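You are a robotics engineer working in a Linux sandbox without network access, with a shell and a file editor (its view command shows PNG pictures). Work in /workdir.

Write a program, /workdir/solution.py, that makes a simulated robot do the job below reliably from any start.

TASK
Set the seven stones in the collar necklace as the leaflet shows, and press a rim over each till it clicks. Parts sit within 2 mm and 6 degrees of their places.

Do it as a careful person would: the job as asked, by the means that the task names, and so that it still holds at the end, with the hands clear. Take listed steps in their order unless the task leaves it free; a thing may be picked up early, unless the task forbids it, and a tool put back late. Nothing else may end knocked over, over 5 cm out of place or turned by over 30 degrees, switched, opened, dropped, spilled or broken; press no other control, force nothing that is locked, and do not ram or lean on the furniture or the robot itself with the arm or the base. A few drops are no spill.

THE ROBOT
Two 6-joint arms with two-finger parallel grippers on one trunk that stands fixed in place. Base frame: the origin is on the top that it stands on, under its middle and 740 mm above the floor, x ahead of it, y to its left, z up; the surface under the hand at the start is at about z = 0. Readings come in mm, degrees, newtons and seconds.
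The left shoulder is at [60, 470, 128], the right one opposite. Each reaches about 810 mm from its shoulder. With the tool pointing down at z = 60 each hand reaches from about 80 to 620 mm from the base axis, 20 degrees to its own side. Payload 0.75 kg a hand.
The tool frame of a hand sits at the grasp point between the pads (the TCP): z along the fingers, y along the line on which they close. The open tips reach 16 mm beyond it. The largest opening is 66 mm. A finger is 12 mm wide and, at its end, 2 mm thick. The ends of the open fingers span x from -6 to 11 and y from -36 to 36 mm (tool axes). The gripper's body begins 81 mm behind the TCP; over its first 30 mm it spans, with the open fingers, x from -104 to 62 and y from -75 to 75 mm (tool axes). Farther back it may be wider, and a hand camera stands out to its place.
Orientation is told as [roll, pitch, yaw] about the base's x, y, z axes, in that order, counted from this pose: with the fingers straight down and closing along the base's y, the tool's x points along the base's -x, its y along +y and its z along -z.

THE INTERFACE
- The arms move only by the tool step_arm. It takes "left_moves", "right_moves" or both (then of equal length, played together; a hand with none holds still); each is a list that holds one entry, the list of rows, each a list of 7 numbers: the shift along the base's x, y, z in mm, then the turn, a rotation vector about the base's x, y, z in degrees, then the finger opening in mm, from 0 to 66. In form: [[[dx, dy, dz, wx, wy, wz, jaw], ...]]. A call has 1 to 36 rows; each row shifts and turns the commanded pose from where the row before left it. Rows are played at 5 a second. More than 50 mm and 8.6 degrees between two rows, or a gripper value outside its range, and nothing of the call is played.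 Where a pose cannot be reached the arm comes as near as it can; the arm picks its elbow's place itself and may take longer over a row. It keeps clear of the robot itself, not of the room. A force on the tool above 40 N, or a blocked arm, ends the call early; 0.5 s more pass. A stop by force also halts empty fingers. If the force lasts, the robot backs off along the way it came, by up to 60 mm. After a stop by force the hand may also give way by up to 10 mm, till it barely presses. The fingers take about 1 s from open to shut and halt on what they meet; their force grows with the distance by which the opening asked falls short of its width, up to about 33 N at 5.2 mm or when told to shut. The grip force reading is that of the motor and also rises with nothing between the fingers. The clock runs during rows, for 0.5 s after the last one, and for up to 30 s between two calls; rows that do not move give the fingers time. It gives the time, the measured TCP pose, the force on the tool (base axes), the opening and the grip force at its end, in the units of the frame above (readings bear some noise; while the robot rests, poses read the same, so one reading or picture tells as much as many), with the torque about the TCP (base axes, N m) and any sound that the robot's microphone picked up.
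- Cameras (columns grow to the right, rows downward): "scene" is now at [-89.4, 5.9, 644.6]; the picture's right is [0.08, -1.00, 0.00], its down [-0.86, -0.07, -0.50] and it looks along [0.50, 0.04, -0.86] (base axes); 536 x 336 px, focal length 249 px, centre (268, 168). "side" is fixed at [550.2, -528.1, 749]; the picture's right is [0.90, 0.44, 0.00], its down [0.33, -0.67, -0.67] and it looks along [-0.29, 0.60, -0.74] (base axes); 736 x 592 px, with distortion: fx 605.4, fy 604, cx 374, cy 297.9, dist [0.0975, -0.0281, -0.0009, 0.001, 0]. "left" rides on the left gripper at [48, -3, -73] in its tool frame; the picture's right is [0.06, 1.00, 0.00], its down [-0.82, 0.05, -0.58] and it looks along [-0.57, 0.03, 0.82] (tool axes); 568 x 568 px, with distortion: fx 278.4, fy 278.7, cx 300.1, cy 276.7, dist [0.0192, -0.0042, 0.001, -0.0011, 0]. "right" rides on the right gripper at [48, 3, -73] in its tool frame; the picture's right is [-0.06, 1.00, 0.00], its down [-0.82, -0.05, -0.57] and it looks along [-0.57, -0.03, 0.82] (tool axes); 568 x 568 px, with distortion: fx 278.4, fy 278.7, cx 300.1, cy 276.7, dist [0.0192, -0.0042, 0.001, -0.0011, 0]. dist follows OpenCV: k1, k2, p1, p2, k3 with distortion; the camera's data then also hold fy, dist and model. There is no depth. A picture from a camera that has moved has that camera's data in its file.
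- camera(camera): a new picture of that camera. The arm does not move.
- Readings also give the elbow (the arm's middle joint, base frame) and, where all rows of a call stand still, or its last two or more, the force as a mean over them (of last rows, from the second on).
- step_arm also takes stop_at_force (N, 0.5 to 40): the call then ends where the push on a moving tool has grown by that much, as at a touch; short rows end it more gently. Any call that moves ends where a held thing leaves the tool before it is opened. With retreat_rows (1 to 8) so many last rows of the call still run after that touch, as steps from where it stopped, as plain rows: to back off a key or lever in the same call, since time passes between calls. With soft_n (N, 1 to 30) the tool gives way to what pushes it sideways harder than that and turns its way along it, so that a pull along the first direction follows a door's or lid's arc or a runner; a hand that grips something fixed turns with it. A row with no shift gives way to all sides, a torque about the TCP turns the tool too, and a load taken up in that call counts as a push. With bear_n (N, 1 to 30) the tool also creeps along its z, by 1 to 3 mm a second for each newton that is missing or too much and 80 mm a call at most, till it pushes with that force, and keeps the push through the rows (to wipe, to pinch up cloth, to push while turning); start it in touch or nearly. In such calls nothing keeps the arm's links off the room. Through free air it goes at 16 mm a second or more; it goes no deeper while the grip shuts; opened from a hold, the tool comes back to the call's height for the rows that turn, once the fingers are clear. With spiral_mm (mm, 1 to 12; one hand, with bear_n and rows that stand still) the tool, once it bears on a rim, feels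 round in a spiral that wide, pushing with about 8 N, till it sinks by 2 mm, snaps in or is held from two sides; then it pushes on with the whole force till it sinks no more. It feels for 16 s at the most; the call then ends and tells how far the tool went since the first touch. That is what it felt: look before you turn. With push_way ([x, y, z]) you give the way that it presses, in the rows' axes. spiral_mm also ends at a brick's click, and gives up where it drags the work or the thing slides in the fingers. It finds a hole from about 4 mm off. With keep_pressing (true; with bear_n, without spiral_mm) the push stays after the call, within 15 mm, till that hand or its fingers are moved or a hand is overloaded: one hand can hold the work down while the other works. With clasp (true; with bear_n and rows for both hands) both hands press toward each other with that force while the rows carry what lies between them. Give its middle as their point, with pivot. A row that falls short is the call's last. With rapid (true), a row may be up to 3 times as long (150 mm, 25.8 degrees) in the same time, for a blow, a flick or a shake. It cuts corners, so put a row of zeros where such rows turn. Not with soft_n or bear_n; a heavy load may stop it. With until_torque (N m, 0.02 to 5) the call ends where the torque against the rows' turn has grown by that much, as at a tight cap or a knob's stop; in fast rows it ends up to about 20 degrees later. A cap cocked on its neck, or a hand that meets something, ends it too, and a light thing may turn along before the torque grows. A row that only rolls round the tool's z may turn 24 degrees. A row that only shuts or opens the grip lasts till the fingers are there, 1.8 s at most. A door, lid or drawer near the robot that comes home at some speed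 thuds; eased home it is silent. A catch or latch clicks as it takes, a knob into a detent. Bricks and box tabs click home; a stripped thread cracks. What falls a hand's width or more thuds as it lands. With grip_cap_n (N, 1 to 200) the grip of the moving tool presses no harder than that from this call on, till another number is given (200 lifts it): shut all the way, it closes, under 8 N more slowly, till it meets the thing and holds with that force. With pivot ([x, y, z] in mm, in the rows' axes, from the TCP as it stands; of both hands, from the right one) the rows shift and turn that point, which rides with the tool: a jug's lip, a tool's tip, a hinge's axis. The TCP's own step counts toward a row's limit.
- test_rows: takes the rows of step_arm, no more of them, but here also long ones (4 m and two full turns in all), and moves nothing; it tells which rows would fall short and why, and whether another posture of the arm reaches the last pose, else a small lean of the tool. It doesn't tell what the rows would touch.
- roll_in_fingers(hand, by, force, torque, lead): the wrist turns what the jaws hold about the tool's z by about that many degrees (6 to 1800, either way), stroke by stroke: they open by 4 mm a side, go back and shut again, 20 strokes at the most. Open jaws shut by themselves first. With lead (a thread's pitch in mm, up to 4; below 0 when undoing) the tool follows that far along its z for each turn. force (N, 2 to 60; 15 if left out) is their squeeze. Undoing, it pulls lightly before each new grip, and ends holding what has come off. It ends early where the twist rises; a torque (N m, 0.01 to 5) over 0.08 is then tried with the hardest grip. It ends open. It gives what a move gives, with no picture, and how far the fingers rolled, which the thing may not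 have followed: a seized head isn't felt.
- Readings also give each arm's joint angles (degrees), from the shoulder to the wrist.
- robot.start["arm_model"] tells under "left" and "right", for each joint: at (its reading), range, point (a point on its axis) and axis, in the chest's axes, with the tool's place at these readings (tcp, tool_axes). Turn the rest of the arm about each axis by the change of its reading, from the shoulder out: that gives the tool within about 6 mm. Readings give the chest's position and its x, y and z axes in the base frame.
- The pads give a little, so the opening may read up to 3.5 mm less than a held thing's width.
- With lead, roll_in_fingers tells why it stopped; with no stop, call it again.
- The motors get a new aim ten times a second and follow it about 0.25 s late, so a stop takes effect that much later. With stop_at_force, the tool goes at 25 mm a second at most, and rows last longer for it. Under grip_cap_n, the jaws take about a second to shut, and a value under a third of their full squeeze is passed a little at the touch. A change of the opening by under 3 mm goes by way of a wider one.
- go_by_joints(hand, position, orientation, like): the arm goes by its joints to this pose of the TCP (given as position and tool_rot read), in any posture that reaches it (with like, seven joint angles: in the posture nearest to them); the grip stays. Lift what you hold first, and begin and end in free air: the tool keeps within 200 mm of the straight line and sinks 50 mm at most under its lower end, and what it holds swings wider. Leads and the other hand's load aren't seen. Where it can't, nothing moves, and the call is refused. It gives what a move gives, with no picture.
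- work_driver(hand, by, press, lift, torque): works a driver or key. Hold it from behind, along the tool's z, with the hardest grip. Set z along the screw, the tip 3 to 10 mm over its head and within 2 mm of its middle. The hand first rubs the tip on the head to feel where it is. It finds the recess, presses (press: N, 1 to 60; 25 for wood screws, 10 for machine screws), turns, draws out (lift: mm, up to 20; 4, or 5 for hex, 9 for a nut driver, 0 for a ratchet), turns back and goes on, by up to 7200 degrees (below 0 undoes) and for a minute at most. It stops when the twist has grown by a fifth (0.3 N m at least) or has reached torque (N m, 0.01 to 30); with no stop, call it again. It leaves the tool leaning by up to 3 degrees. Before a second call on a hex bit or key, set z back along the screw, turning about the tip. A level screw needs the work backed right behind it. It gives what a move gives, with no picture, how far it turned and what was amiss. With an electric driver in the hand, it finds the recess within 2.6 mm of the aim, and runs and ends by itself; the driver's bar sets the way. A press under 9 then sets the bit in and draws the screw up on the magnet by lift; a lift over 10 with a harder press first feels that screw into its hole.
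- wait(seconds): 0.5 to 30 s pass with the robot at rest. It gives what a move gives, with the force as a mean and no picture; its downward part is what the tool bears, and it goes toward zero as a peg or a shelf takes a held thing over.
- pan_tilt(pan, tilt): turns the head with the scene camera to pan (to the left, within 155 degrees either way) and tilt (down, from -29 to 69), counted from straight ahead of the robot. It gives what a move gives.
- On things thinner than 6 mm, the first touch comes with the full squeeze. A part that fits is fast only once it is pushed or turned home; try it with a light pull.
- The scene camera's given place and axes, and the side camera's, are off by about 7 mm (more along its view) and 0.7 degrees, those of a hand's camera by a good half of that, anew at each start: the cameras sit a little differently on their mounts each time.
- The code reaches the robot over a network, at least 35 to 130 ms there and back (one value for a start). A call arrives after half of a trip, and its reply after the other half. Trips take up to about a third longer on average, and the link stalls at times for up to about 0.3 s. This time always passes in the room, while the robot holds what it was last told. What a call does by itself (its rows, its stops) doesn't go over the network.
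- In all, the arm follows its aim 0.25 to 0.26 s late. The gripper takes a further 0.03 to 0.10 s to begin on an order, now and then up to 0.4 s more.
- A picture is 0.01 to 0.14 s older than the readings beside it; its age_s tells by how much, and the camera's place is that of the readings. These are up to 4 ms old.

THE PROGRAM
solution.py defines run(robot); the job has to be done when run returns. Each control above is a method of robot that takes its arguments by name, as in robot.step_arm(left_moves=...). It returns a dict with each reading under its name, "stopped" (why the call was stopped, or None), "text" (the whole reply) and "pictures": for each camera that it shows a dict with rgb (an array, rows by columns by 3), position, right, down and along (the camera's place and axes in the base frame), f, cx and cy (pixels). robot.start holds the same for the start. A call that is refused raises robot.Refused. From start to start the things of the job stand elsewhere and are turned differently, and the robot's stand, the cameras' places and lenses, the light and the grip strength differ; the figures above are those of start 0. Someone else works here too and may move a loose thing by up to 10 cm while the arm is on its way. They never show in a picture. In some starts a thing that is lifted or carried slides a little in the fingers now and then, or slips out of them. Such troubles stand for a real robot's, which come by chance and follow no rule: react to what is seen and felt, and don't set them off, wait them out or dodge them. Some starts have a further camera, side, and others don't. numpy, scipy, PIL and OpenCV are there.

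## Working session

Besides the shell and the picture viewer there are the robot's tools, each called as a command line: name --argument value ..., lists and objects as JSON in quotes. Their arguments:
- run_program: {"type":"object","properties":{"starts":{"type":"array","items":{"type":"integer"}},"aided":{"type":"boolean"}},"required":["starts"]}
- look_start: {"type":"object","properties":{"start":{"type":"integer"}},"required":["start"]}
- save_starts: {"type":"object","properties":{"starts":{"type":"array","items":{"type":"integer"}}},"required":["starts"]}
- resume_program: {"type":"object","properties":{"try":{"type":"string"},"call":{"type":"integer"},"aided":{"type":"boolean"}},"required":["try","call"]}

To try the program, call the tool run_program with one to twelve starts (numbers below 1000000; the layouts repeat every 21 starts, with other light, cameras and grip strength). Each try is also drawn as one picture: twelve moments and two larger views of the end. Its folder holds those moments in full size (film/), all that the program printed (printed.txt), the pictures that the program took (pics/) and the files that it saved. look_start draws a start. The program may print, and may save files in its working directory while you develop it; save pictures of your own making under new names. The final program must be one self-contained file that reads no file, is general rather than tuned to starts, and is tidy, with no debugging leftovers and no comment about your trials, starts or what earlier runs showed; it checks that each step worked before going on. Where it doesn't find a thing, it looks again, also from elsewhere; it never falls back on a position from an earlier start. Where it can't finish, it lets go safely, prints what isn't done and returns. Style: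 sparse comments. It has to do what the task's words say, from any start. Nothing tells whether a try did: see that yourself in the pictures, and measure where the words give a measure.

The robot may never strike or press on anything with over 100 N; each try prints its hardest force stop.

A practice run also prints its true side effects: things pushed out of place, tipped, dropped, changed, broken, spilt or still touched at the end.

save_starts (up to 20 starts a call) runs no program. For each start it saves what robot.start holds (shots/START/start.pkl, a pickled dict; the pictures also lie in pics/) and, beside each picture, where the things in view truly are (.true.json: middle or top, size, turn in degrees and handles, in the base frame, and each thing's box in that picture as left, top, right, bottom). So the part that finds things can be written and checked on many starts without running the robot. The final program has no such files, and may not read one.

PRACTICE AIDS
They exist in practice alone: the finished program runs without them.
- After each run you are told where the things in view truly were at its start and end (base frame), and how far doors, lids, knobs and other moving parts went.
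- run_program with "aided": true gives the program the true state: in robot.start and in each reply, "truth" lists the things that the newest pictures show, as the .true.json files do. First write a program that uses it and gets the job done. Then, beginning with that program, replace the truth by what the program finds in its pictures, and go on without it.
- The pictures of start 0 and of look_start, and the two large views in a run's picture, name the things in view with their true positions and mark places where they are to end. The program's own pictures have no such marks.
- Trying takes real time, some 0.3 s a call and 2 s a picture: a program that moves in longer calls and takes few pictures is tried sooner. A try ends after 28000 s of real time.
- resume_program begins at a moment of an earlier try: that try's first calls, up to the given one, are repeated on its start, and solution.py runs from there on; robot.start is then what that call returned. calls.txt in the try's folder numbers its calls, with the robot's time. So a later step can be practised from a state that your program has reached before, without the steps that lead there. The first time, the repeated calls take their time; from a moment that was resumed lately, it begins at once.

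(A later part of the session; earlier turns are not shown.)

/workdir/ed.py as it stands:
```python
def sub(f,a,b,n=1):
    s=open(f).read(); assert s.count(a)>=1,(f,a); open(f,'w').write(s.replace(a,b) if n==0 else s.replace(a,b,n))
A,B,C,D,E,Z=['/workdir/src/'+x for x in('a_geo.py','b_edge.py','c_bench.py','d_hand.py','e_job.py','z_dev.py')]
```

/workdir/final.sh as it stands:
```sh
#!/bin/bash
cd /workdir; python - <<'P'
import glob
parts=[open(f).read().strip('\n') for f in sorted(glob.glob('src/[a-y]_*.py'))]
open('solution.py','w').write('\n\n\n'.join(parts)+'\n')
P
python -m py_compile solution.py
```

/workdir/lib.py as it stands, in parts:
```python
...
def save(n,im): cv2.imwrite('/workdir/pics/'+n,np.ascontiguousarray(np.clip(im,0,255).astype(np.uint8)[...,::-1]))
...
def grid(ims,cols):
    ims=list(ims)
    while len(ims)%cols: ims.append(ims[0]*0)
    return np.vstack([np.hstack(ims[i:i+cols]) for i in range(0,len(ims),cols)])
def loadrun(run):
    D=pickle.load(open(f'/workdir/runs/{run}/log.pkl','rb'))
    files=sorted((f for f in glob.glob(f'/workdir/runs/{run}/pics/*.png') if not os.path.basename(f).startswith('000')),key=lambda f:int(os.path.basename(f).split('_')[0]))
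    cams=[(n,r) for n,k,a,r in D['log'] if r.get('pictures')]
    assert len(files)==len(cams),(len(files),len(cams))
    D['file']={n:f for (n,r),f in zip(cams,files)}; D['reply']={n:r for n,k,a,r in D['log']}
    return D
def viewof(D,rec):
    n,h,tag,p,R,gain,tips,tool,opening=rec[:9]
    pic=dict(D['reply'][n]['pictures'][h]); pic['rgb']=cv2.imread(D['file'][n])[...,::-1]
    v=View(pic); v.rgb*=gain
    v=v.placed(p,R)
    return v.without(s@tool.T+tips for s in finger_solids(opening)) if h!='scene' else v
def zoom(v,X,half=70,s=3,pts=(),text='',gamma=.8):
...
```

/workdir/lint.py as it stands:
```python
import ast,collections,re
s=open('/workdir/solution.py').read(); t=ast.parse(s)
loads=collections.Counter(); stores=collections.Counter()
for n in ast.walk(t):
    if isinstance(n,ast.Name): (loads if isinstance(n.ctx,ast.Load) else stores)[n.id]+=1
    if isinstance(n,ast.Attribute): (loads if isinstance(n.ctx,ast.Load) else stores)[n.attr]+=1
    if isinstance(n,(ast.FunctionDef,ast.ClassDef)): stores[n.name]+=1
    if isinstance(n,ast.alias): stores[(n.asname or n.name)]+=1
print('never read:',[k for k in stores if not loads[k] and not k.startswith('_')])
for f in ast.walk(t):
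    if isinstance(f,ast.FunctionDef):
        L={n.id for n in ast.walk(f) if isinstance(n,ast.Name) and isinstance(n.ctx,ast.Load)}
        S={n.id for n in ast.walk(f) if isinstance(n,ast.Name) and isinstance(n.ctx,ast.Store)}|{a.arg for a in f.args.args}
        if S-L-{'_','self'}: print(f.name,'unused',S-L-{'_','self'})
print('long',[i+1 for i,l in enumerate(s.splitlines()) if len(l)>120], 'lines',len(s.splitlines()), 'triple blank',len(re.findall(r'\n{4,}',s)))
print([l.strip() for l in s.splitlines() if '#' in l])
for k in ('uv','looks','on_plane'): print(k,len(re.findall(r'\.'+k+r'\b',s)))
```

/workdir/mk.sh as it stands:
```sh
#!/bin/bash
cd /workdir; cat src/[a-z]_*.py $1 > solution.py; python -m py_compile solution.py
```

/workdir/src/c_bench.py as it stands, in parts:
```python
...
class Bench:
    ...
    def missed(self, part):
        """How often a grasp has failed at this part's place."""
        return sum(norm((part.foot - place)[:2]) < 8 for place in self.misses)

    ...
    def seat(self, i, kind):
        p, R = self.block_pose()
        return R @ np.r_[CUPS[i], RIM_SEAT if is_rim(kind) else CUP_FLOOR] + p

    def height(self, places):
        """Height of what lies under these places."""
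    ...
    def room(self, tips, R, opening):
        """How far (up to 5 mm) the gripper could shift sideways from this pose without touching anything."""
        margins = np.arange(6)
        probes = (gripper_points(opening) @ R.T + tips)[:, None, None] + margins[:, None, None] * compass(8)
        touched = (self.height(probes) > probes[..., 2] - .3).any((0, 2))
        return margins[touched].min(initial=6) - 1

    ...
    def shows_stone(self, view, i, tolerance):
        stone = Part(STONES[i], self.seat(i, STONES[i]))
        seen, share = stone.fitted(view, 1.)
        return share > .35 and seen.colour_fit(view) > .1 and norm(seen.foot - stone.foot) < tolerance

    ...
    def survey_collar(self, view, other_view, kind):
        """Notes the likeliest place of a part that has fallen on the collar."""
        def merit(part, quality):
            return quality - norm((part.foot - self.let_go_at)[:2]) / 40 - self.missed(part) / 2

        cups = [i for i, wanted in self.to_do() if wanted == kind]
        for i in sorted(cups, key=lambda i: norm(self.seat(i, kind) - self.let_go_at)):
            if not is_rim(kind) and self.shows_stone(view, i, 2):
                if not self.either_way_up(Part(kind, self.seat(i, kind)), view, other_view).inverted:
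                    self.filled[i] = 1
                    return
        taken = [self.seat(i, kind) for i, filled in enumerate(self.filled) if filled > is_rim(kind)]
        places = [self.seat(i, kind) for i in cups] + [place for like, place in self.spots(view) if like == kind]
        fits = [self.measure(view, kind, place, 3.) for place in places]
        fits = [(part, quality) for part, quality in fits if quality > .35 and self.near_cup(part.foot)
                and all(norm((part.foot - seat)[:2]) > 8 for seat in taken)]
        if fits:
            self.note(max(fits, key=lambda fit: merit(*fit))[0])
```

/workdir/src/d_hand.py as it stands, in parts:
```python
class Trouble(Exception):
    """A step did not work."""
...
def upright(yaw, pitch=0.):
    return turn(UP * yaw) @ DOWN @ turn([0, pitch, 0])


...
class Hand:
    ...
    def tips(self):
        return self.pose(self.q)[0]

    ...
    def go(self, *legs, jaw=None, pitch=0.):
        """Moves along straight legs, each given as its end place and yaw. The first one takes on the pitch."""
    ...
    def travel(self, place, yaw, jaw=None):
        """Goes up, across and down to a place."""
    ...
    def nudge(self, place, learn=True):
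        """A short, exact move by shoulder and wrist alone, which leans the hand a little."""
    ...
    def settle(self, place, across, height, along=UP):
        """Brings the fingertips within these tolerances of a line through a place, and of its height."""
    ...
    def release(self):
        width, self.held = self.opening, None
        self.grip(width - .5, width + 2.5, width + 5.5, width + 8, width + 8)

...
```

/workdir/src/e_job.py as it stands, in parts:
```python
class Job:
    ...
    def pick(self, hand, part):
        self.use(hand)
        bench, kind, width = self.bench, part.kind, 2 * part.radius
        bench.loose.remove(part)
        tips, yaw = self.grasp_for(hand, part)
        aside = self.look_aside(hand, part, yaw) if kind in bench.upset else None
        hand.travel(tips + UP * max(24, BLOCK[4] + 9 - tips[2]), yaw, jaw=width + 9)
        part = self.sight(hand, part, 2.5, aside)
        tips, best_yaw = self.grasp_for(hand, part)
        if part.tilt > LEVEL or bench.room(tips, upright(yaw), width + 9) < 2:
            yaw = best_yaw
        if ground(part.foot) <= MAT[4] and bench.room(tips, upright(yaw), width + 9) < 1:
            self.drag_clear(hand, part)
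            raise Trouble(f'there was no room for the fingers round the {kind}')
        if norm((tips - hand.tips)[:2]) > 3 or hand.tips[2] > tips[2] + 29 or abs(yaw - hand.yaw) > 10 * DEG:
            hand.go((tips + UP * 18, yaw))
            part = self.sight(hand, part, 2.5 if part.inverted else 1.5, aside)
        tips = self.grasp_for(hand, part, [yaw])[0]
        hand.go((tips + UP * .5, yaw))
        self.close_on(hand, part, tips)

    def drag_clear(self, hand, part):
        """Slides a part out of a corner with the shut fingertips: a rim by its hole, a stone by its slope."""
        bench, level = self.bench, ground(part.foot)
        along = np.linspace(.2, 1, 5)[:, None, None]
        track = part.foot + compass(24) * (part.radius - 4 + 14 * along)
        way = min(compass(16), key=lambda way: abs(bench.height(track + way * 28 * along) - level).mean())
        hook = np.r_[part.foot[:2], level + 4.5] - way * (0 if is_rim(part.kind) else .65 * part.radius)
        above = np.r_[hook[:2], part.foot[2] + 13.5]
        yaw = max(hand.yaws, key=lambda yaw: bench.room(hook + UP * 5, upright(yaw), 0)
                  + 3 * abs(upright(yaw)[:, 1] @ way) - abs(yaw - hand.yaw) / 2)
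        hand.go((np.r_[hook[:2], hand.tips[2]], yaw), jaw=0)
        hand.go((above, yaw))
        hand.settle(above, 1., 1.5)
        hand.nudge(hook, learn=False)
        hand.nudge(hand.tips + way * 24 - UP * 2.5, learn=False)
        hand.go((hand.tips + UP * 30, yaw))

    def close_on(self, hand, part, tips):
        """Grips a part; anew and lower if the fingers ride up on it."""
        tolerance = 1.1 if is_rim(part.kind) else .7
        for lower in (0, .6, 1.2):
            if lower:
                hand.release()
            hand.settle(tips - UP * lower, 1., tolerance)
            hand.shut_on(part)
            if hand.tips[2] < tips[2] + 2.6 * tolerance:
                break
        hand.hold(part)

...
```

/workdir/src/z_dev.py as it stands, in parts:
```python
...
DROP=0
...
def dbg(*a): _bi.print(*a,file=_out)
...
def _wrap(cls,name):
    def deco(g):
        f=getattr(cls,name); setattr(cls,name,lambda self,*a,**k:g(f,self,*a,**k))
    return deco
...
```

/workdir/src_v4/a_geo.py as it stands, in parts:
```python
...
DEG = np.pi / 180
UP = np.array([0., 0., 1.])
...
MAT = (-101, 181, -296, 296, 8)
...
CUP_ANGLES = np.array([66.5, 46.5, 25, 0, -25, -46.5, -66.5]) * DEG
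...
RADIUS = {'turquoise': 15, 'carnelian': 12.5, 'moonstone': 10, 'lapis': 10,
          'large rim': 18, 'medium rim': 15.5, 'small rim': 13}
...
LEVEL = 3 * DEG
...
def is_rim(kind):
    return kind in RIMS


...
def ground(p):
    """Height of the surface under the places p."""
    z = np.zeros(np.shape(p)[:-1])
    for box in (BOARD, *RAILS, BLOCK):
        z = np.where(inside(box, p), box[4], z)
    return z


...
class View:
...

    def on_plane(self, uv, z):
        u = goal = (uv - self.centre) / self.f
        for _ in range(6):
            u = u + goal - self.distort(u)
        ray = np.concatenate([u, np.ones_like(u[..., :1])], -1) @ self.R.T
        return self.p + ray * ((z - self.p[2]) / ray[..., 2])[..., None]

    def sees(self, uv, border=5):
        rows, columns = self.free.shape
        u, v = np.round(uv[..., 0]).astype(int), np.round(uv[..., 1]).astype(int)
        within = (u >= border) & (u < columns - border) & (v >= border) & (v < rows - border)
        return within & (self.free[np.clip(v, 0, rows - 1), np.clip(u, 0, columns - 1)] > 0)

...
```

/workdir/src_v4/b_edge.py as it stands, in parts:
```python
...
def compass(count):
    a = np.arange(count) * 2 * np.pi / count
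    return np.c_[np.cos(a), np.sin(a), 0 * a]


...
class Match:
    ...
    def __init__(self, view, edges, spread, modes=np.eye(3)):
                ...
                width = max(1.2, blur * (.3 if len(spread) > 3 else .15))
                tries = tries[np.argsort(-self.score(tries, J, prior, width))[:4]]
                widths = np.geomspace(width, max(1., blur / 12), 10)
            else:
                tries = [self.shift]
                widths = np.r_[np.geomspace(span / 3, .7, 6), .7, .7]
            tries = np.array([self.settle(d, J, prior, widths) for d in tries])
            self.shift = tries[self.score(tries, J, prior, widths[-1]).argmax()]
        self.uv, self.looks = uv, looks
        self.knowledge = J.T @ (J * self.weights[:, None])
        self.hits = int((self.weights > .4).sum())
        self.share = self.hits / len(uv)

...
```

```bash
cd /workdir; cat > e10.py <<'EOF'
from ed import *
s=open(A).read(); a=s.index("    def on_plane"); b=s.index("    def sees"); open(A,'w').write(s[:a]+s[b:])
sub(B,"        self.uv, self.looks = uv, looks\n","")
sub(Z,"DROP=0","DROP=1/200")
EOF
python e10.py; ./final.sh; python lint.py | head -3; ./mk.sh
```

```text
never read: ['run']
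long [] lines 1349 triple blank 0
['# Boxes: x from, x to, y from, y to, top.', '# An edge set is (points, tangents, outward directions, looks).', '# Unknowns: dead bands, sag of the joints, sag of the shoulder by reach, offset of the commanded pose.', '# Unknowns: joint offsets, sag, local joint errors, tip shift and turn, board shift and turn.']
```

run_program --starts '[55,75,92,93,94,95,96,97,98,99]' --aided true

```text
start 55: the program ran to its end; ended at 1986 s after 641 calls; force stops 0; side effects: none; picture: runs/025_start55/film.png
truly, at the start (base frame, mm): turquoise cabochon middle [251.0, 265.0, 14.0], turned -139.0 degrees; carnelian cabochon middle [390.0, 298.0, 22.0], turned 127.0 degrees; carnelian cabochon middle [390.0, 174.0, 22.0], turned 164.0 degrees; moonstone cabochon middle [300.0, 259.0, 22.0], turned -159.0 degrees; moonstone cabochon middle [300.0, 167.0, 22.0], turned -122.0 degrees; lapis cabochon middle [300.0, 213.0, 22.0], turned -85.0 degrees; lapis cabochon middle [300.0, 305.0, 22.0], turned -48.0 degrees; large bezel rim middle [390.0, -176.0, 20.0], turned 90.0 degrees; medium bezel rim middle [390.0, -114.0, 20.0], turned 90.0 degrees; medium bezel rim middle [390.0, -238.0, 20.0], turned 90.0 degrees; small bezel rim middle [300.0, -245.0, 20.0], turned 90.0 degrees; small bezel rim middle [300.0, -199.0, 20.0], turned 90.0 degrees; small bezel rim middle [300.0, -153.0, 20.0], turned 90.0 degrees; small bezel rim middle [300.0, -107.0, 20.0], turned 90.0 degrees; collar setting block middle [335.0, 30.0, 24.0], turned -90.0 degrees; green work board middle [375.0, 30.0, 8.0], turned -90.0 degrees
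truly, at the end (base frame, mm): turquoise cabochon middle [261.0, 30.0, 44.0], turned -153.0 degrees; carnelian cabochon middle [288.0, 9.0, 42.0], turned 177.0 degrees; carnelian cabochon middle [269.0, 66.0, 43.0], turned 30.0 degrees; moonstone cabochon middle [300.0, 259.0, 22.0], turned -159.0 degrees; moonstone cabochon middle [300.0, 167.0, 22.0], turned -122.0 degrees; lapis cabochon middle [300.0, 213.0, 22.0], turned -85.0 degrees; lapis cabochon middle [300.0, 305.0, 22.0], turned -48.0 degrees; large bezel rim middle [390.0, -176.0, 20.0], turned 90.0 degrees; medium bezel rim middle [390.0, -114.0, 20.0], turned 90.0 degrees; medium bezel rim middle [390.0, -238.0, 20.0], turned 90.0 degrees; small bezel rim middle [300.0, -245.0, 20.0], turned 90.0 degrees; small bezel rim middle [300.0, -199.0, 20.0], turned 90.0 degrees; small bezel rim middle [300.0, -153.0, 20.0], turned 90.0 degrees; small bezel rim middle [300.0, -107.0, 20.0], turned 90.0 degrees; purple cloth middle [377.0, -423.0, 0.0], its own corners [[249.0, -293.0, 1.0], [245.0, -542.0, 1.0], [497.0, -549.0, 1.0], [501.0, -300.0, 2.0]], 100% lying open; collar setting block middle [335.0, 30.0, 24.0], turned -90.0 degrees
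injected drop
injected drop
the fingers did not close on a carnelian
the fingers did not close on a carnelian
the left hand does not settle
the carnelian is no longer where it was
the carnelian is no longer where it was
the left hand does not settle
the carnelian is no longer where it was
the left hand does not settle
the carnelian is no longer where it was
the left hand does not settle
the carnelian for cup 5 cannot be found or set
Not done (cups counted from the left): carnelian at cup 5, moonstone at cup 2, moonstone at cup 6, lapis at cup 1, lapis at cup 7, large rim at cup 4, medium rim at cup 3, medium rim at cup 5, small rim at cup 2, small rim at cup 6, small rim at cup 1, small rim at cup 7
END calls 641 pics 203 sim 1986 real 1872 cpu 261

start 75: the program ran to its end; ended at 789 s after 368 calls; force stops 0; side effects: none; picture: runs/025_start75/film.png
truly, at the start (base frame, mm): turquoise cabochon middle [427.0, 325.0, 14.0], turned 5.0 degrees; carnelian cabochon middle [340.0, 298.0, 22.0], turned 127.0 degrees; carnelian cabochon middle [340.0, 174.0, 22.0], turned 164.0 degrees; moonstone cabochon middle [250.0, 259.0, 22.0], turned -159.0 degrees; moonstone cabochon middle [250.0, 167.0, 22.0], turned -122.0 degrees; lapis cabochon middle [250.0, 213.0, 22.0], turned -85.0 degrees; lapis cabochon middle [250.0, 305.0, 22.0], turned -48.0 degrees; large bezel rim middle [340.0, -176.0, 20.0], turned 90.0 degrees; medium bezel rim middle [340.0, -114.0, 20.0], turned 90.0 degrees; medium bezel rim middle [340.0, -238.0, 20.0], turned 90.0 degrees; small bezel rim middle [250.0, -245.0, 20.0], turned 90.0 degrees; small bezel rim middle [250.0, -199.0, 20.0], turned 90.0 degrees; small bezel rim middle [250.0, -153.0, 20.0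], turned 90.0 degrees; small bezel rim middle [250.0, -107.0, 20.0], turned 90.0 degrees; collar setting block middle [285.0, 30.0, 24.0], turned -90.0 degrees; green work board middle [325.0, 30.0, 8.0], turned -90.0 degrees
truly, at the end (base frame, mm): turquoise cabochon middle [211.0, 30.0, 44.0], turned 19.0 degrees; carnelian cabochon middle [219.0, -6.0, 43.0], turned 168.0 degrees; carnelian cabochon middle [219.0, 67.0, 43.0], turned 156.0 degrees; moonstone cabochon middle [238.0, -32.0, 43.0], turned -112.0 degrees; moonstone cabochon middle [238.0, 92.0, 43.0], turned 176.0 degrees; lapis cabochon middle [263.0, 109.0, 43.0], turned -151.0 degrees; lapis cabochon middle [262.0, -49.0, 43.0], turned 46.0 degrees; large bezel rim middle [211.0, 30.0, 41.0], turned 75.0 degrees; medium bezel rim middle [219.0, 66.0, 41.0], turned 36.0 degrees; medium bezel rim middle [219.0, -6.0, 41.0], turned 69.0 degrees; small bezel rim middle [262.0, -49.0, 41.0], turned 157.0 degrees; small bezel rim middle [262.0, 109.0, 41.0], turned 9.0 degrees; small bezel rim middle [237.0, -32.0, 41.0], turned 136.0 degrees; small bezel rim middle [237.0, 92.0, 41.0], turned 42.0 degrees; purple cloth middle [327.0, -424.0, 0.0], its own corners [[199.0, -293.0, 1.0], [194.0, -542.0, 1.0], [447.0, -549.0, 1.0], [451.0, -300.0, 2.0]], 100% lying open; collar setting block middle [285.0, 30.0, 24.0], turned -90.0 degrees
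injected drop
injected drop
there was no room for the fingers round the medium rim
there was no room for the fingers round the medium rim
injected drop
injected drop
All stones and rims are set.
END calls 368 pics 92 sim 789 real 833 cpu 45

start 92: the program ran to its end; ended at 658 s after 325 calls; force stops 0; side effects: none; picture: runs/025_start92/film.png
truly, at the start (base frame, mm): turquoise cabochon middle [183.0, 345.0, 6.0], turned -138.0 degrees; carnelian cabochon middle [340.0, 298.0, 22.0], turned 127.0 degrees; carnelian cabochon middle [340.0, 174.0, 22.0], turned 164.0 degrees; moonstone cabochon middle [250.0, 259.0, 22.0], turned -159.0 degrees; moonstone cabochon middle [250.0, 167.0, 22.0], turned -122.0 degrees; lapis cabochon middle [250.0, 213.0, 22.0], turned -85.0 degrees; lapis cabochon middle [250.0, 305.0, 22.0], turned -48.0 degrees; large bezel rim middle [340.0, -176.0, 20.0], turned 90.0 degrees; medium bezel rim middle [340.0, -114.0, 20.0], turned 90.0 degrees; medium bezel rim middle [340.0, -238.0, 20.0], turned 90.0 degrees; small bezel rim middle [250.0, -245.0, 20.0], turned 90.0 degrees; small bezel rim middle [250.0, -199.0, 20.0], turned 90.0 degrees; small bezel rim middle [250.0, -153.0, 20.0], turned 90.0 degrees; small bezel rim middle [250.0, -107.0, 20.0], turned 90.0 degrees; collar setting block middle [285.0, 30.0, 24.0], turned -90.0 degrees; green work board middle [325.0, 30.0, 8.0], turned -90.0 degrees
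truly, at the end (base frame, mm): turquoise cabochon middle [211.0, 29.0, 44.0], turned -152.0 degrees; carnelian cabochon middle [219.0, -7.0, 43.0], turned 168.0 degrees; carnelian cabochon middle [219.0, 66.0, 43.0], turned 115.0 degrees; moonstone cabochon middle [238.0, -33.0, 43.0], turned -112.0 degrees; moonstone cabochon middle [237.0, 92.0, 43.0], turned 176.0 degrees; lapis cabochon middle [263.0, 108.0, 43.0], turned -151.0 degrees; lapis cabochon middle [263.0, -50.0, 43.0], turned 19.0 degrees; large bezel rim middle [211.0, 29.0, 41.0], turned 75.0 degrees; medium bezel rim middle [219.0, 66.0, 41.0], turned 35.0 degrees; medium bezel rim middle [219.0, -7.0, 41.0], turned 100.0 degrees; small bezel rim middle [263.0, -49.0, 41.0], turned 156.0 degrees; small bezel rim middle [262.0, 108.0, 41.0], turned 9.0 degrees; small bezel rim middle [238.0, -33.0, 41.0], turned 137.0 degrees; small bezel rim middle [237.0, 92.0, 41.0], turned 43.0 degrees; purple cloth middle [327.0, -424.0, 0.0], its own corners [[199.0, -293.0, 1.0], [194.0, -542.0, 1.0], [447.0, -549.0, 1.0], [451.0, -300.0, 2.0]], 100% lying open; collar setting block middle [285.0, 29.0, 24.0], turned -90.0 degrees
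the carnelian does not sit in its place
All stones and rims are set.
END calls 325 pics 81 sim 658 real 690 cpu 29

start 93: the program ran to its end; ended at 989 s after 430 calls; force stops 0; side effects: none; picture: runs/025_start93/film.png
truly, at the start (base frame, mm): turquoise cabochon middle [225.0, 241.0, 12.0], turned 0.0 degrees; carnelian cabochon middle [390.0, 248.0, 22.0], turned 127.0 degrees; carnelian cabochon middle [390.0, 124.0, 22.0], turned 164.0 degrees; moonstone cabochon middle [300.0, 209.0, 22.0], turned -159.0 degrees; moonstone cabochon middle [300.0, 117.0, 22.0], turned -122.0 degrees; lapis cabochon middle [300.0, 163.0, 22.0], turned -85.0 degrees; lapis cabochon middle [300.0, 255.0, 22.0], turned -48.0 degrees; large bezel rim middle [390.0, -226.0, 20.0], turned 90.0 degrees; medium bezel rim middle [390.0, -164.0, 20.0], turned 90.0 degrees; medium bezel rim middle [390.0, -288.0, 20.0], turned 90.0 degrees; small bezel rim middle [300.0, -295.0, 20.0], turned 90.0 degrees; small bezel rim middle [300.0, -249.0, 20.0], turned 90.0 degrees; small bezel rim middle [300.0, -203.0, 20.0], turned 90.0 degrees; small bezel rim middle [300.0, -157.0, 20.0], turned 90.0 degrees; collar setting block middle [335.0, -20.0, 24.0], turned -90.0 degrees; green work board middle [375.0, -20.0, 8.0], turned -90.0 degrees
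truly, at the end (base frame, mm): turquoise cabochon middle [260.0, -20.0, 44.0], turned -103.0 degrees; carnelian cabochon middle [269.0, -56.0, 43.0], turned -163.0 degrees; carnelian cabochon middle [269.0, 17.0, 43.0], turned 154.0 degrees; moonstone cabochon middle [288.0, -82.0, 43.0], turned -82.0 degrees; moonstone cabochon middle [287.0, 43.0, 43.0], turned 177.0 degrees; lapis cabochon middle [312.0, 59.0, 43.0], turned -150.0 degrees; lapis cabochon middle [313.0, -98.0, 43.0], turned 49.0 degrees; large bezel rim middle [261.0, -20.0, 41.0], turned 75.0 degrees; medium bezel rim middle [269.0, 16.0, 41.0], turned 102.0 degrees; medium bezel rim middle [269.0, -56.0, 41.0], turned 101.0 degrees; small bezel rim middle [313.0, -99.0, 41.0], turned 107.0 degrees; small bezel rim middle [312.0, 59.0, 41.0], turned 9.0 degrees; small bezel rim middle [288.0, -82.0, 41.0], turned 137.0 degrees; small bezel rim middle [287.0, 43.0, 41.0], turned 44.0 degrees; purple cloth middle [377.0, -473.0, 0.0], its own corners [[249.0, -343.0, 1.0], [245.0, -592.0, 1.0], [497.0, -599.0, 1.0], [501.0, -350.0, 2.0]], 100% lying open; collar setting block middle [335.0, -20.0, 24.0], turned -90.0 degrees
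injected drop
injected drop
All stones and rims are set.
END calls 430 pics 108 sim 989 real 1056 cpu 54

start 94: the program ran to its end; ended at 963 s after 419 calls; force stops 0; side effects: none; picture: runs/025_start94/film.png
truly, at the start (base frame, mm): turquoise cabochon middle [338.0, 425.0, 6.0], turned 159.0 degrees; carnelian cabochon middle [340.0, 348.0, 22.0], turned 127.0 degrees; carnelian cabochon middle [340.0, 224.0, 22.0], turned 164.0 degrees; moonstone cabochon middle [250.0, 309.0, 22.0], turned -159.0 degrees; moonstone cabochon middle [250.0, 217.0, 22.0], turned -122.0 degrees; lapis cabochon middle [250.0, 263.0, 22.0], turned -85.0 degrees; lapis cabochon middle [250.0, 355.0, 22.0], turned -48.0 degrees; large bezel rim middle [340.0, -126.0, 20.0], turned 90.0 degrees; medium bezel rim middle [340.0, -64.0, 20.0], turned 90.0 degrees; medium bezel rim middle [340.0, -188.0, 20.0], turned 90.0 degrees; small bezel rim middle [250.0, -195.0, 20.0], turned 90.0 degrees; small bezel rim middle [250.0, -149.0, 20.0], turned 90.0 degrees; small bezel rim middle [250.0, -103.0, 20.0], turned 90.0 degrees; small bezel rim middle [250.0, -57.0, 20.0], turned 90.0 degrees; collar setting block middle [285.0, 80.0, 24.0], turned -90.0 degrees; green work board middle [325.0, 80.0, 8.0], turned -90.0 degrees
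truly, at the end (base frame, mm): turquoise cabochon middle [211.0, 79.0, 44.0], turned 159.0 degrees; carnelian cabochon middle [219.0, 43.0, 43.0], turned 169.0 degrees; carnelian cabochon middle [219.0, 115.0, 43.0], turned 155.0 degrees; moonstone cabochon middle [238.0, 17.0, 43.0], turned -112.0 degrees; moonstone cabochon middle [238.0, 142.0, 43.0], turned 175.0 degrees; lapis cabochon middle [263.0, 158.0, 43.0], turned -150.0 degrees; lapis cabochon middle [263.0, 1.0, 43.0], turned 14.0 degrees; large bezel rim middle [211.0, 79.0, 41.0], turned -103.0 degrees; medium bezel rim middle [219.0, 116.0, 41.0], turned -149.0 degrees; medium bezel rim middle [219.0, 43.0, 41.0], turned -70.0 degrees; small bezel rim middle [263.0, 1.0, 41.0], turned 156.0 degrees; small bezel rim middle [263.0, 158.0, 41.0], turned -149.0 degrees; small bezel rim middle [238.0, 17.0, 41.0], turned 137.0 degrees; small bezel rim middle [238.0, 142.0, 41.0], turned -123.0 degrees; purple cloth middle [327.0, -374.0, 0.0], its own corners [[199.0, -243.0, 1.0], [194.0, -492.0, 1.0], [447.0, -499.0, 1.0], [451.0, -250.0, 2.0]], 100% lying open; collar setting block middle [285.0, 79.0, 24.0], turned -90.0 degrees
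injected drop
injected drop
injected drop
injected drop
the medium rim slipped out of the fingers
All stones and rims are set.
END calls 419 pics 113 sim 963 real 1030 cpu 64

start 95: the program ran to its end; ended at 1307 s after 559 calls; force stops 0; side effects: none; picture: runs/025_start95/film.png
truly, at the start (base frame, mm): turquoise cabochon middle [298.0, 350.0, 6.0], turned 176.0 degrees; carnelian cabochon middle [390.0, 248.0, 22.0], turned 127.0 degrees; carnelian cabochon middle [390.0, 124.0, 22.0], turned 164.0 degrees; moonstone cabochon middle [300.0, 209.0, 22.0], turned -159.0 degrees; moonstone cabochon middle [300.0, 117.0, 22.0], turned -122.0 degrees; lapis cabochon middle [300.0, 163.0, 22.0], turned -85.0 degrees; lapis cabochon middle [300.0, 255.0, 22.0], turned -48.0 degrees; large bezel rim middle [390.0, -226.0, 20.0], turned 90.0 degrees; medium bezel rim middle [390.0, -164.0, 20.0], turned 90.0 degrees; medium bezel rim middle [390.0, -288.0, 20.0], turned 90.0 degrees; small bezel rim middle [300.0, -295.0, 20.0], turned 90.0 degrees; small bezel rim middle [300.0, -249.0, 20.0], turned 90.0 degrees; small bezel rim middle [300.0, -203.0, 20.0], turned 90.0 degrees; small bezel rim middle [300.0, -157.0, 20.0], turned 90.0 degrees; collar setting block middle [335.0, -20.0, 24.0], turned -90.0 degrees; green work board middle [375.0, -20.0, 8.0], turned -90.0 degrees
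truly, at the end (base frame, mm): turquoise cabochon middle [261.0, -20.0, 44.0], turned 176.0 degrees; carnelian cabochon middle [269.0, -56.0, 43.0], turned 51.0 degrees; carnelian cabochon middle [269.0, 16.0, 43.0], turned 156.0 degrees; moonstone cabochon middle [289.0, -82.0, 43.0], turned -92.0 degrees; moonstone cabochon middle [288.0, 42.0, 43.0], turned 177.0 degrees; lapis cabochon middle [312.0, 59.0, 43.0], turned -151.0 degrees; lapis cabochon middle [313.0, -99.0, 43.0], turned 17.0 degrees; large bezel rim middle [261.0, -20.0, 41.0], turned -24.0 degrees; medium bezel rim middle [269.0, 16.0, 41.0], turned 50.0 degrees; medium bezel rim middle [269.0, -57.0, 41.0], turned 100.0 degrees; small bezel rim middle [313.0, -99.0, 41.0], turned -168.0 degrees; small bezel rim middle [313.0, 59.0, 41.0], turned 23.0 degrees; small bezel rim middle [288.0, -83.0, 41.0], turned 137.0 degrees; small bezel rim middle [288.0, 42.0, 41.0], turned 58.0 degrees; purple cloth middle [377.0, -474.0, 0.0], its own corners [[249.0, -343.0, 1.0], [244.0, -592.0, 1.0], [497.0, -599.0, 1.0], [501.0, -350.0, 2.0]], 100% lying open; collar setting block middle [335.0, -20.0, 24.0], turned -90.0 degrees
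injected drop
injected drop
injected drop
injected drop
injected drop
injected drop
injected drop
injected drop
injected drop
All stones and rims are set.
END calls 559 pics 135 sim 1307 real 1332 cpu 82

start 96: the program ran to its end; ended at 2225 s after 750 calls; force stops 0; side effects: none; picture: runs/025_start96/film.png
truly, at the start (base frame, mm): turquoise cabochon middle [427.0, 325.0, 14.0], turned 5.0 degrees; carnelian cabochon middle [340.0, 298.0, 22.0], turned 127.0 degrees; carnelian cabochon middle [340.0, 174.0, 22.0], turned 164.0 degrees; moonstone cabochon middle [250.0, 259.0, 22.0], turned -159.0 degrees; moonstone cabochon middle [250.0, 167.0, 22.0], turned -122.0 degrees; lapis cabochon middle [250.0, 213.0, 22.0], turned -85.0 degrees; lapis cabochon middle [250.0, 305.0, 22.0], turned -48.0 degrees; large bezel rim middle [340.0, -176.0, 20.0], turned 90.0 degrees; medium bezel rim middle [340.0, -114.0, 20.0], turned 90.0 degrees; medium bezel rim middle [340.0, -238.0, 20.0], turned 90.0 degrees; small bezel rim middle [250.0, -245.0, 20.0], turned 90.0 degrees; small bezel rim middle [250.0, -199.0, 20.0], turned 90.0 degrees; small bezel rim middle [250.0, -153.0, 20.0], turned 90.0 degrees; small bezel rim middle [250.0, -107.0, 20.0], turned 90.0 degrees; collar setting block middle [285.0, 30.0, 24.0], turned -90.0 degrees; green work board middle [325.0, 30.0, 8.0], turned -90.0 degrees
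truly, at the end (base frame, mm): turquoise cabochon middle [211.0, 30.0, 44.0], turned 1.0 degrees; carnelian cabochon middle [219.0, -7.0, 43.0], turned 167.0 degrees; carnelian cabochon middle [243.0, 65.0, 42.0], turned 167.0 degrees; moonstone cabochon middle [238.0, -33.0, 43.0], turned -113.0 degrees; moonstone cabochon middle [238.0, 92.0, 43.0], turned 178.0 degrees; lapis cabochon middle [263.0, 109.0, 43.0], turned -151.0 degrees; lapis cabochon middle [263.0, -49.0, 43.0], turned 20.0 degrees; large bezel rim middle [340.0, -176.0, 20.0], turned 90.0 degrees; medium bezel rim middle [340.0, -114.0, 20.0], turned 90.0 degrees; medium bezel rim middle [340.0, -238.0, 20.0], turned 90.0 degrees; small bezel rim middle [250.0, -245.0, 20.0], turned 90.0 degrees; small bezel rim middle [250.0, -199.0, 20.0], turned 90.0 degrees; small bezel rim middle [250.0, -153.0, 20.0], turned 90.0 degrees; small bezel rim middle [250.0, -107.0, 20.0], turned 90.0 degrees; purple cloth middle [327.0, -424.0, 0.0], its own corners [[199.0, -293.0, 1.0], [194.0, -542.0, 1.0], [447.0, -549.0, 1.0], [451.0, -300.0, 2.0]], 100% lying open; collar setting block middle [285.0, 30.0, 24.0], turned -90.0 degrees
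injected drop
injected drop
injected drop
the fingers did not close on a carnelian
the fingers did not close on a carnelian
the fingers did not close on a carnelian
the fingers did not close on a carnelian
the fingers did not close on a carnelian
the fingers did not close on a carnelian
the fingers did not close on a carnelian
the fingers did not close on a carnelian
the fingers did not close on a carnelian
the fingers did not close on a carnelian
the carnelian for cup 3 cannot be found or set
Not done (cups counted from the left): carnelian at cup 3, large rim at cup 4, medium rim at cup 3, medium rim at cup 5, small rim at cup 2, small rim at cup 6, small rim at cup 1, small rim at cup 7
END calls 750 pics 242 sim 2225 real 2111 cpu 280

start 97: the program ran to its end; ended at 948 s after 435 calls; force stops 0; side effects: none; picture: runs/025_start97/film.png
truly, at the start (base frame, mm): turquoise cabochon middle [251.0, 265.0, 14.0], turned -139.0 degrees; carnelian cabochon middle [390.0, 298.0, 22.0], turned 127.0 degrees; carnelian cabochon middle [390.0, 174.0, 22.0], turned 164.0 degrees; moonstone cabochon middle [300.0, 259.0, 22.0], turned -159.0 degrees; moonstone cabochon middle [300.0, 167.0, 22.0], turned -122.0 degrees; lapis cabochon middle [300.0, 213.0, 22.0], turned -85.0 degrees; lapis cabochon middle [300.0, 305.0, 22.0], turned -48.0 degrees; large bezel rim middle [390.0, -176.0, 20.0], turned 90.0 degrees; medium bezel rim middle [390.0, -114.0, 20.0], turned 90.0 degrees; medium bezel rim middle [390.0, -238.0, 20.0], turned 90.0 degrees; small bezel rim middle [300.0, -245.0, 20.0], turned 90.0 degrees; small bezel rim middle [300.0, -199.0, 20.0], turned 90.0 degrees; small bezel rim middle [300.0, -153.0, 20.0], turned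 90.0 degrees; small bezel rim middle [300.0, -107.0, 20.0], turned 90.0 degrees; collar setting block middle [335.0, 30.0, 24.0], turned -90.0 degrees; green work board middle [375.0, 30.0, 8.0], turned -90.0 degrees
truly, at the end (base frame, mm): turquoise cabochon middle [260.0, 29.0, 44.0], turned -153.0 degrees; carnelian cabochon middle [268.0, -8.0, 43.0], turned 168.0 degrees; carnelian cabochon middle [269.0, 65.0, 43.0], turned 154.0 degrees; moonstone cabochon middle [287.0, -34.0, 43.0], turned -118.0 degrees; moonstone cabochon middle [287.0, 91.0, 43.0], turned 178.0 degrees; lapis cabochon middle [312.0, 108.0, 43.0], turned -151.0 degrees; lapis cabochon middle [312.0, -50.0, 43.0], turned 143.0 degrees; large bezel rim middle [260.0, 29.0, 41.0], turned 76.0 degrees; medium bezel rim middle [268.0, 65.0, 41.0], turned -115.0 degrees; medium bezel rim middle [268.0, -8.0, 41.0], turned 100.0 degrees; small bezel rim middle [312.0, -50.0, 41.0], turned 156.0 degrees; small bezel rim middle [312.0, 108.0, 41.0], turned -143.0 degrees; small bezel rim middle [287.0, -34.0, 41.0], turned -54.0 degrees; small bezel rim middle [287.0, 91.0, 41.0], turned -108.0 degrees; purple cloth middle [377.0, -424.0, 0.0], its own corners [[249.0, -293.0, 1.0], [244.0, -542.0, 1.0], [497.0, -549.0, 1.0], [501.0, -300.0, 2.0]], 100% lying open; collar setting block middle [334.0, 29.0, 24.0], turned -90.0 degrees
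injected drop
injected drop
injected drop
injected drop
injected drop
All stones and rims are set.
END calls 435 pics 104 sim 948 real 996 cpu 48

start 98: the program ran to its end; ended at 2308 s after 749 calls; force stops 0; side effects: none; picture: runs/025_start98/film.png
truly, at the start (base frame, mm): turquoise cabochon middle [415.0, 295.0, 10.0], turned 44.0 degrees; carnelian cabochon middle [340.0, 248.0, 22.0], turned 127.0 degrees; carnelian cabochon middle [340.0, 124.0, 22.0], turned 164.0 degrees; moonstone cabochon middle [250.0, 209.0, 22.0], turned -159.0 degrees; moonstone cabochon middle [250.0, 117.0, 22.0], turned -122.0 degrees; lapis cabochon middle [250.0, 163.0, 22.0], turned -85.0 degrees; lapis cabochon middle [250.0, 255.0, 22.0], turned -48.0 degrees; large bezel rim middle [340.0, -226.0, 20.0], turned 90.0 degrees; medium bezel rim middle [340.0, -164.0, 20.0], turned 90.0 degrees; medium bezel rim middle [340.0, -288.0, 20.0], turned 90.0 degrees; small bezel rim middle [250.0, -295.0, 20.0], turned 90.0 degrees; small bezel rim middle [250.0, -249.0, 20.0], turned 90.0 degrees; small bezel rim middle [250.0, -203.0, 20.0], turned 90.0 degrees; small bezel rim middle [250.0, -157.0, 20.0], turned 90.0 degrees; collar setting block middle [285.0, -20.0, 24.0], turned -90.0 degrees; green work board middle [325.0, -20.0, 8.0], turned -90.0 degrees
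truly, at the end (base frame, mm): turquoise cabochon middle [211.0, -21.0, 44.0], turned 31.0 degrees; carnelian cabochon middle [218.0, -57.0, 43.0], turned 167.0 degrees; carnelian cabochon middle [218.0, 15.0, 43.0], turned 161.0 degrees; moonstone cabochon middle [237.0, -84.0, 43.0], turned -81.0 degrees; moonstone cabochon middle [237.0, 42.0, 43.0], turned 177.0 degrees; lapis cabochon middle [262.0, 58.0, 43.0], turned -151.0 degrees; lapis cabochon middle [262.0, -99.0, 43.0], turned 47.0 degrees; large bezel rim middle [274.0, -137.0, 25.0], turned 75.0 degrees; medium bezel rim middle [340.0, -164.0, 20.0], turned 90.0 degrees; medium bezel rim middle [340.0, -288.0, 20.0], turned 90.0 degrees; small bezel rim middle [250.0, -295.0, 20.0], turned 90.0 degrees; small bezel rim middle [250.0, -249.0, 20.0], turned 90.0 degrees; small bezel rim middle [250.0, -203.0, 20.0], turned 90.0 degrees; small bezel rim middle [250.0, -157.0, 20.0], turned 90.0 degrees; purple cloth middle [327.0, -473.0, 0.0], its own corners [[199.0, -343.0, 1.0], [195.0, -592.0, 1.0], [447.0, -599.0, 1.0], [451.0, -350.0, 2.0]], 100% lying open; collar setting block middle [284.0, -21.0, 24.0], turned -90.0 degrees
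injected drop
the fingers did not close on a large rim
the fingers did not close on a large rim
the fingers did not close on a large rim
the fingers did not close on a large rim
the fingers did not close on a large rim
the fingers did not close on a large rim
the fingers did not close on a large rim
the fingers did not close on a large rim
the large rim is no longer where it was
the fingers did not close on a large rim
the large rim is no longer where it was
the large rim for cup 4 cannot be found or set
Not done (cups counted from the left): large rim at cup 4, medium rim at cup 3, medium rim at cup 5, small rim at cup 2, small rim at cup 6, small rim at cup 1, small rim at cup 7
END calls 749 pics 241 sim 2308 real 2121 cpu 291

start 99: the program ran to its end; ended at 825 s after 358 calls; force stops 0; side effects: none; picture: runs/025_start99/film.png
truly, at the start (base frame, mm): turquoise cabochon middle [427.0, 282.0, 14.0], turned 172.0 degrees; carnelian cabochon middle [340.0, 348.0, 22.0], turned 127.0 degrees; carnelian cabochon middle [340.0, 224.0, 22.0], turned 164.0 degrees; moonstone cabochon middle [250.0, 309.0, 22.0], turned -159.0 degrees; moonstone cabochon middle [250.0, 217.0, 22.0], turned -122.0 degrees; lapis cabochon middle [250.0, 263.0, 22.0], turned -85.0 degrees; lapis cabochon middle [250.0, 355.0, 22.0], turned -48.0 degrees; large bezel rim middle [340.0, -126.0, 20.0], turned 90.0 degrees; medium bezel rim middle [340.0, -64.0, 20.0], turned 90.0 degrees; medium bezel rim middle [340.0, -188.0, 20.0], turned 90.0 degrees; small bezel rim middle [250.0, -195.0, 20.0], turned 90.0 degrees; small bezel rim middle [250.0, -149.0, 20.0], turned 90.0 degrees; small bezel rim middle [250.0, -103.0, 20.0], turned 90.0 degrees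; small bezel rim middle [250.0, -57.0, 20.0], turned 90.0 degrees; collar setting block middle [285.0, 80.0, 24.0], turned -90.0 degrees; green work board middle [325.0, 80.0, 8.0], turned -90.0 degrees
truly, at the end (base frame, mm): turquoise cabochon middle [210.0, 79.0, 44.0], turned -158.0 degrees; carnelian cabochon middle [219.0, 42.0, 43.0], turned 169.0 degrees; carnelian cabochon middle [218.0, 115.0, 43.0], turned 155.0 degrees; moonstone cabochon middle [238.0, 16.0, 43.0], turned -112.0 degrees; moonstone cabochon middle [237.0, 141.0, 43.0], turned 177.0 degrees; lapis cabochon middle [262.0, 158.0, 43.0], turned -151.0 degrees; lapis cabochon middle [263.0, 0.0, 43.0], turned 19.0 degrees; large bezel rim middle [210.0, 79.0, 41.0], turned -104.0 degrees; medium bezel rim middle [218.0, 115.0, 41.0], turned -128.0 degrees; medium bezel rim middle [219.0, 42.0, 41.0], turned 100.0 degrees; small bezel rim middle [262.0, 0.0, 41.0], turned 157.0 degrees; small bezel rim middle [262.0, 158.0, 41.0], turned -171.0 degrees; small bezel rim middle [237.0, 16.0, 41.0], turned 136.0 degrees; small bezel rim middle [237.0, 141.0, 41.0], turned -156.0 degrees; purple cloth middle [327.0, -373.0, 0.0], its own corners [[199.0, -243.0, 1.0], [195.0, -492.0, 1.0], [447.0, -499.0, 1.0], [451.0, -250.0, 2.0]], 100% lying open; collar setting block middle [284.0, 79.0, 24.0], turned -90.0 degrees
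injected drop
All stones and rims are set.
END calls 358 pics 97 sim 825 real 861 cpu 50
```

```bash
cd /workdir; for s in 55 96 98; do echo == $s; n=$(grep -n "INJECTED" runs/025_start$s/dev.txt | tail -1 | cut -d: -f1); tail -n +$n runs/025_start$s/dev.txt | grep -E "PICK|PRINT|WAYUP|  room|truth unk" | sed -E "s/\['0.*'\]//" | cut -c1-130 | uniq | head -16; done
```

```text
== 55
PRINT injected drop
  truth unknown [('carnel', -50, -22, 29, 29)]
179 t=488 PICK left carnelian [-52.94 -21.15  37.31] 
  WAYUP carnelian [-53. -23.  38.] mt27 UP ['1.00 0.97 d0.3 m2.38', '0.80 0.67 d1.3 m1.21'] truth-model [ 2.6   1.33 -8.85] tilt 2
  room 5 z 38
PRINT the fingers did not close on a carnelian
  truth unknown [('carnel', -49, -21, 29, 28)]
207 t=565 PICK left carnelian [-50.98 -22.79  37.29] 
  WAYUP carnelian [-52. -23.  38.] mt25 UP  truth-model [ 2.78  2.22 -8.58] tilt 28
  room 5 z 38
PRINT the fingers did not close on a carnelian
  truth unknown [('carnel', -47, -21, 30, 24)]
259 t=739 PICK left carnelian [-49.46 -22.57  37.05] 
  WAYUP carnelian [-50. -23.  37.] mt23 UP  truth-model [ 2.51  1.67 -7.05] tilt 24
  room -1 z 37
PRINT the left hand does not settle
== 96
PRINT injected drop
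  truth unknown [('carnel', -55, 43, 41, 0)]
  WAYUP carnelian [-66.  36.  38.] mt0 UP  truth-model [12.3  4.9  3.2] tilt 0
  truth unknown [('carnel', -55, 43, 41, 0)]
140 t=357 PICK left carnelian [ 55.03 268.23  16.2 ] 
  WAYUP carnelian [ 55. 268.  16.] mt0 UP  truth-model [-0.04  0.09 -0.2 ] tilt 0
  room 5 z 16
156 t=388 PICK left moonstone [-35.8  136.89  16.2 ] 
  room 5 z 16
171 t=416 PICK left moonstone [-34.86 229.28  16.2 ] 
  room 5 z 16
187 t=447 PICK left lapis [-35.12 183.37  16.2 ] 
  room 5 z 16
202 t=475 PICK left lapis [-35.07 275.06  16.2 ] 
  room 5 z 16
  truth unknown [('carnel', -46, 35, 32, 35)]
== 98
PRINT injected drop
  truth unknown [('large ', -12, -117, 6, 57)]
226 t=544 PICK right large rim [-73.95  -1.98  40.5 ] 
  WAYUP large rim [-74.  -2.  41.] mt11 INV  truth-model [  62.86 -115.72  -34.92] tilt 57
  room 5 z 41
PRINT the fingers did not close on a large rim
  truth unknown [('large ', -12, -117, 6, 57)]
277 t=718 PICK right large rim [-74.07  -2.35  40.76] 
  WAYUP large rim [-74.  -2.  41.] mt9 INV  truth-model [  62.8  -115.62  -34.99] tilt 57
  WAYUP large rim [-75.  -1.  40.] mt14 INV  truth-model [  62.16 -115.99  -34.38] tilt 57
  room 5 z 40
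PRINT the fingers did not close on a large rim
  truth unknown [('large ', -12, -117, 6, 56)]
330 t=894 PICK right large rim [-65.57 -33.72  36.9 ] 
  WAYUP large rim [-67. -34.  39.] mt7 INV  truth-model [ 54.75 -82.12 -32.9 ] tilt 56
  WAYUP large rim [-66. -35.  39.] mt7 INV  truth-model [ 56.85 -81.17 -32.92] tilt 56
```

```bash
cd /workdir; cat > t65.py <<'EOF'
from lib import *
ims=[]
for run,X in (('025_start55',(-47,-21,40)),('025_start96',(-42,35,40)),('025_start98',(-11,-117,22))):
    D=loadrun(run); X=np.array(X,float)
    n0=[int(l.split()[0]) for l in open(f'runs/{run}/dev.txt') if 'INJECTED' in l][-1]
    recs=[r for r in D['views'] if r[0]>n0 and r[2]=='pick'][:4]
    for r in recs:
        v=viewof(D,r); ims.append(zoom(v,X,half=75,s=2,text=f'{run[-2:]} {r[0]}'))
save('fails25.png',grid(ims,4))
EOF
python t65.py
```

```text
(no output)
```

View /workdir/pics/fails25.png

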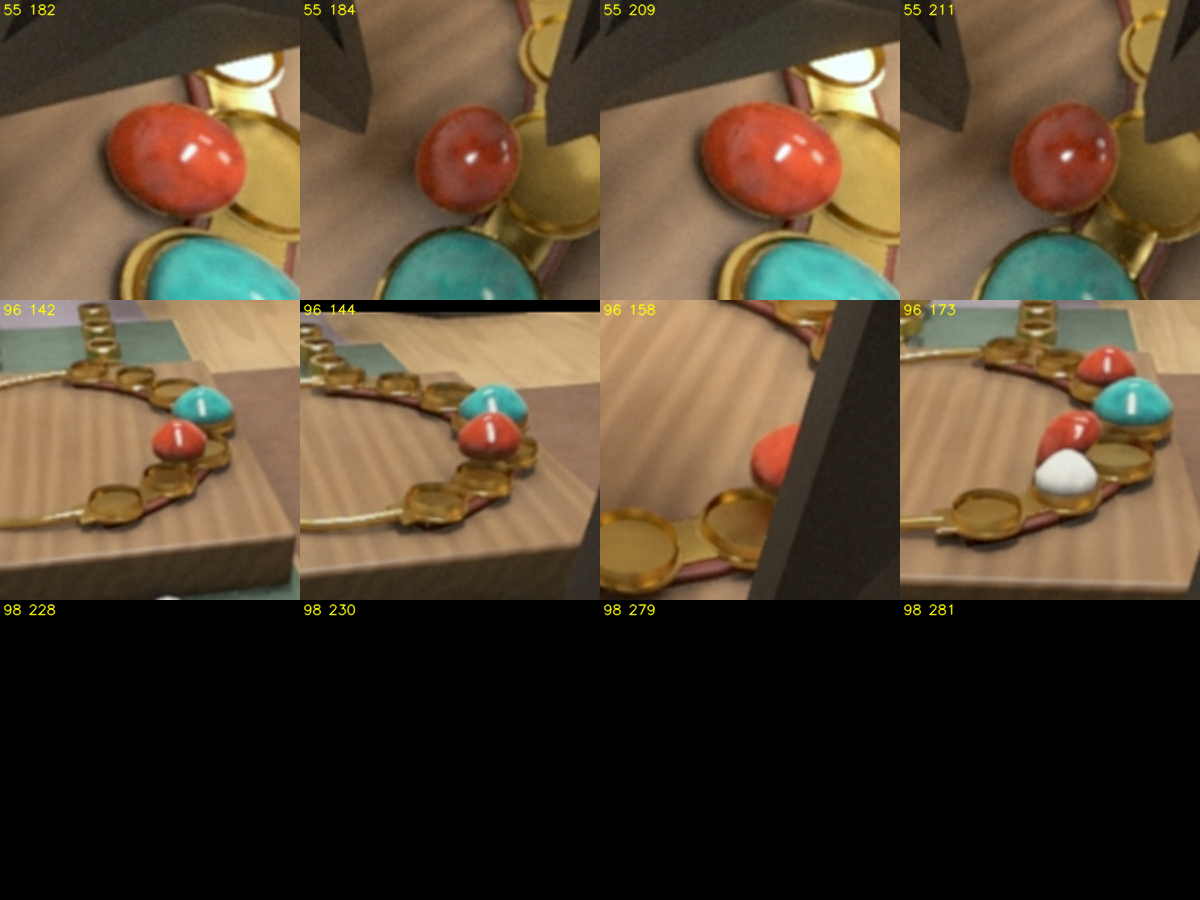

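```bash
cd /workdir; cat > e11.py <<'EOF'
from ed import *
sub(E,"""        if ground(part.foot) <= MAT[4] and bench.room(tips, upright(yaw), width + 9) < 1:
            self.drag_clear(hand, part)
            raise Trouble(f'there was no room for the fingers round the {kind}')
""","""        cornered = ground(part.foot) <= MAT[4] and bench.room(tips, upright(yaw), width + 9) < 1
        if cornered or part.tilt > LEVEL and bench.missed(part) % 2:
            self.drag_clear(hand, part)
            raise Trouble(f'the {kind} lay badly for a grasp')
""")
s=open(E).read()
a=s.index("    def drag_clear"); b=s.index("    def close_on")
s=s[:a]+'''    def drag_clear(self, hand, part):
        """Slides a part to level ground with the shut fingertips: a rim by its hole, a stone by its slope."""
        bench, level = self.bench, ground(part.foot)
        along = np.linspace(0, 1, 9)[:, None, None]
        track = part.foot + compass(24) * (part.radius - 4 + 14 * along)
        way = min(compass(16), key=lambda way: abs(bench.height(track + way * 28 * along) - level).mean())
        hook = part.foot - way * (0 if is_rim(part.kind) else .65 * part.radius)
        above = hook + UP * (14 + part.radius * np.sin(part.tilt))
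        hook[2] = max(level + 4.5, bench.height(hook + way * 24 * along).max() + 2.5)
        yaw = max(hand.yaws, key=lambda yaw: bench.room(hook + UP * 5, upright(yaw), 0)
                  + 3 * abs(upright(yaw)[:, 1] @ way) - abs(yaw - hand.yaw) / 2)
        hand.go((np.r_[hook[:2], hand.tips[2]], yaw), jaw=0)
        hand.go((above, yaw))
        hand.settle(above, 1., 1.5)
        hand.nudge(hook, learn=False)
        hand.nudge(hand.tips + way * 24 - UP * 2.5, learn=False)
        hand.go((hand.tips + UP * 30, yaw))

'''+s[b:]
open(E,'w').write(s)
sub(C,"if not is_rim(kind) and self.shows_stone(view, i, 2):","if not is_rim(kind) and self.shows_stone(view, i, 2) and self.shows_stone(other_view, i, 2):")
sub(Z,"DROP=1/200","DROP=0")
EOF
python e11.py; cat > x7.py <<'EOF'

_done=set()
@_wrap(Job,'insert')
def _(f,j,hand,i):
    kind=hand.held.kind; rng=j.robot.rng; b=j.bench
    if (i,kind) not in _done and i!=3 and rng.random()<(.2 if is_rim(kind) else .55):
        _done.add((i,kind))
        a=-CUP_ANGLES[i]+rng.normal()*.7; way=np.array([np.cos(a),np.sin(a),0])
        spot=b.seat(i,kind)+way*rng.uniform(.8,1.5)*RADIUS[kind]; yaw=-90*DEG*hand.side-CUP_ANGLES[i]
        hand.travel(spot+UP*rng.uniform(15,24),yaw); hand.release()
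        dbg(f'{j.robot.n} INJECTED DROP {kind} cup {i} at',spot.round())
        raise Trouble('injected drop')
    _done.add((i,kind))
    return f(j,hand,i)
EOF
./mk.sh x7.py
```

```text
(no output)
```

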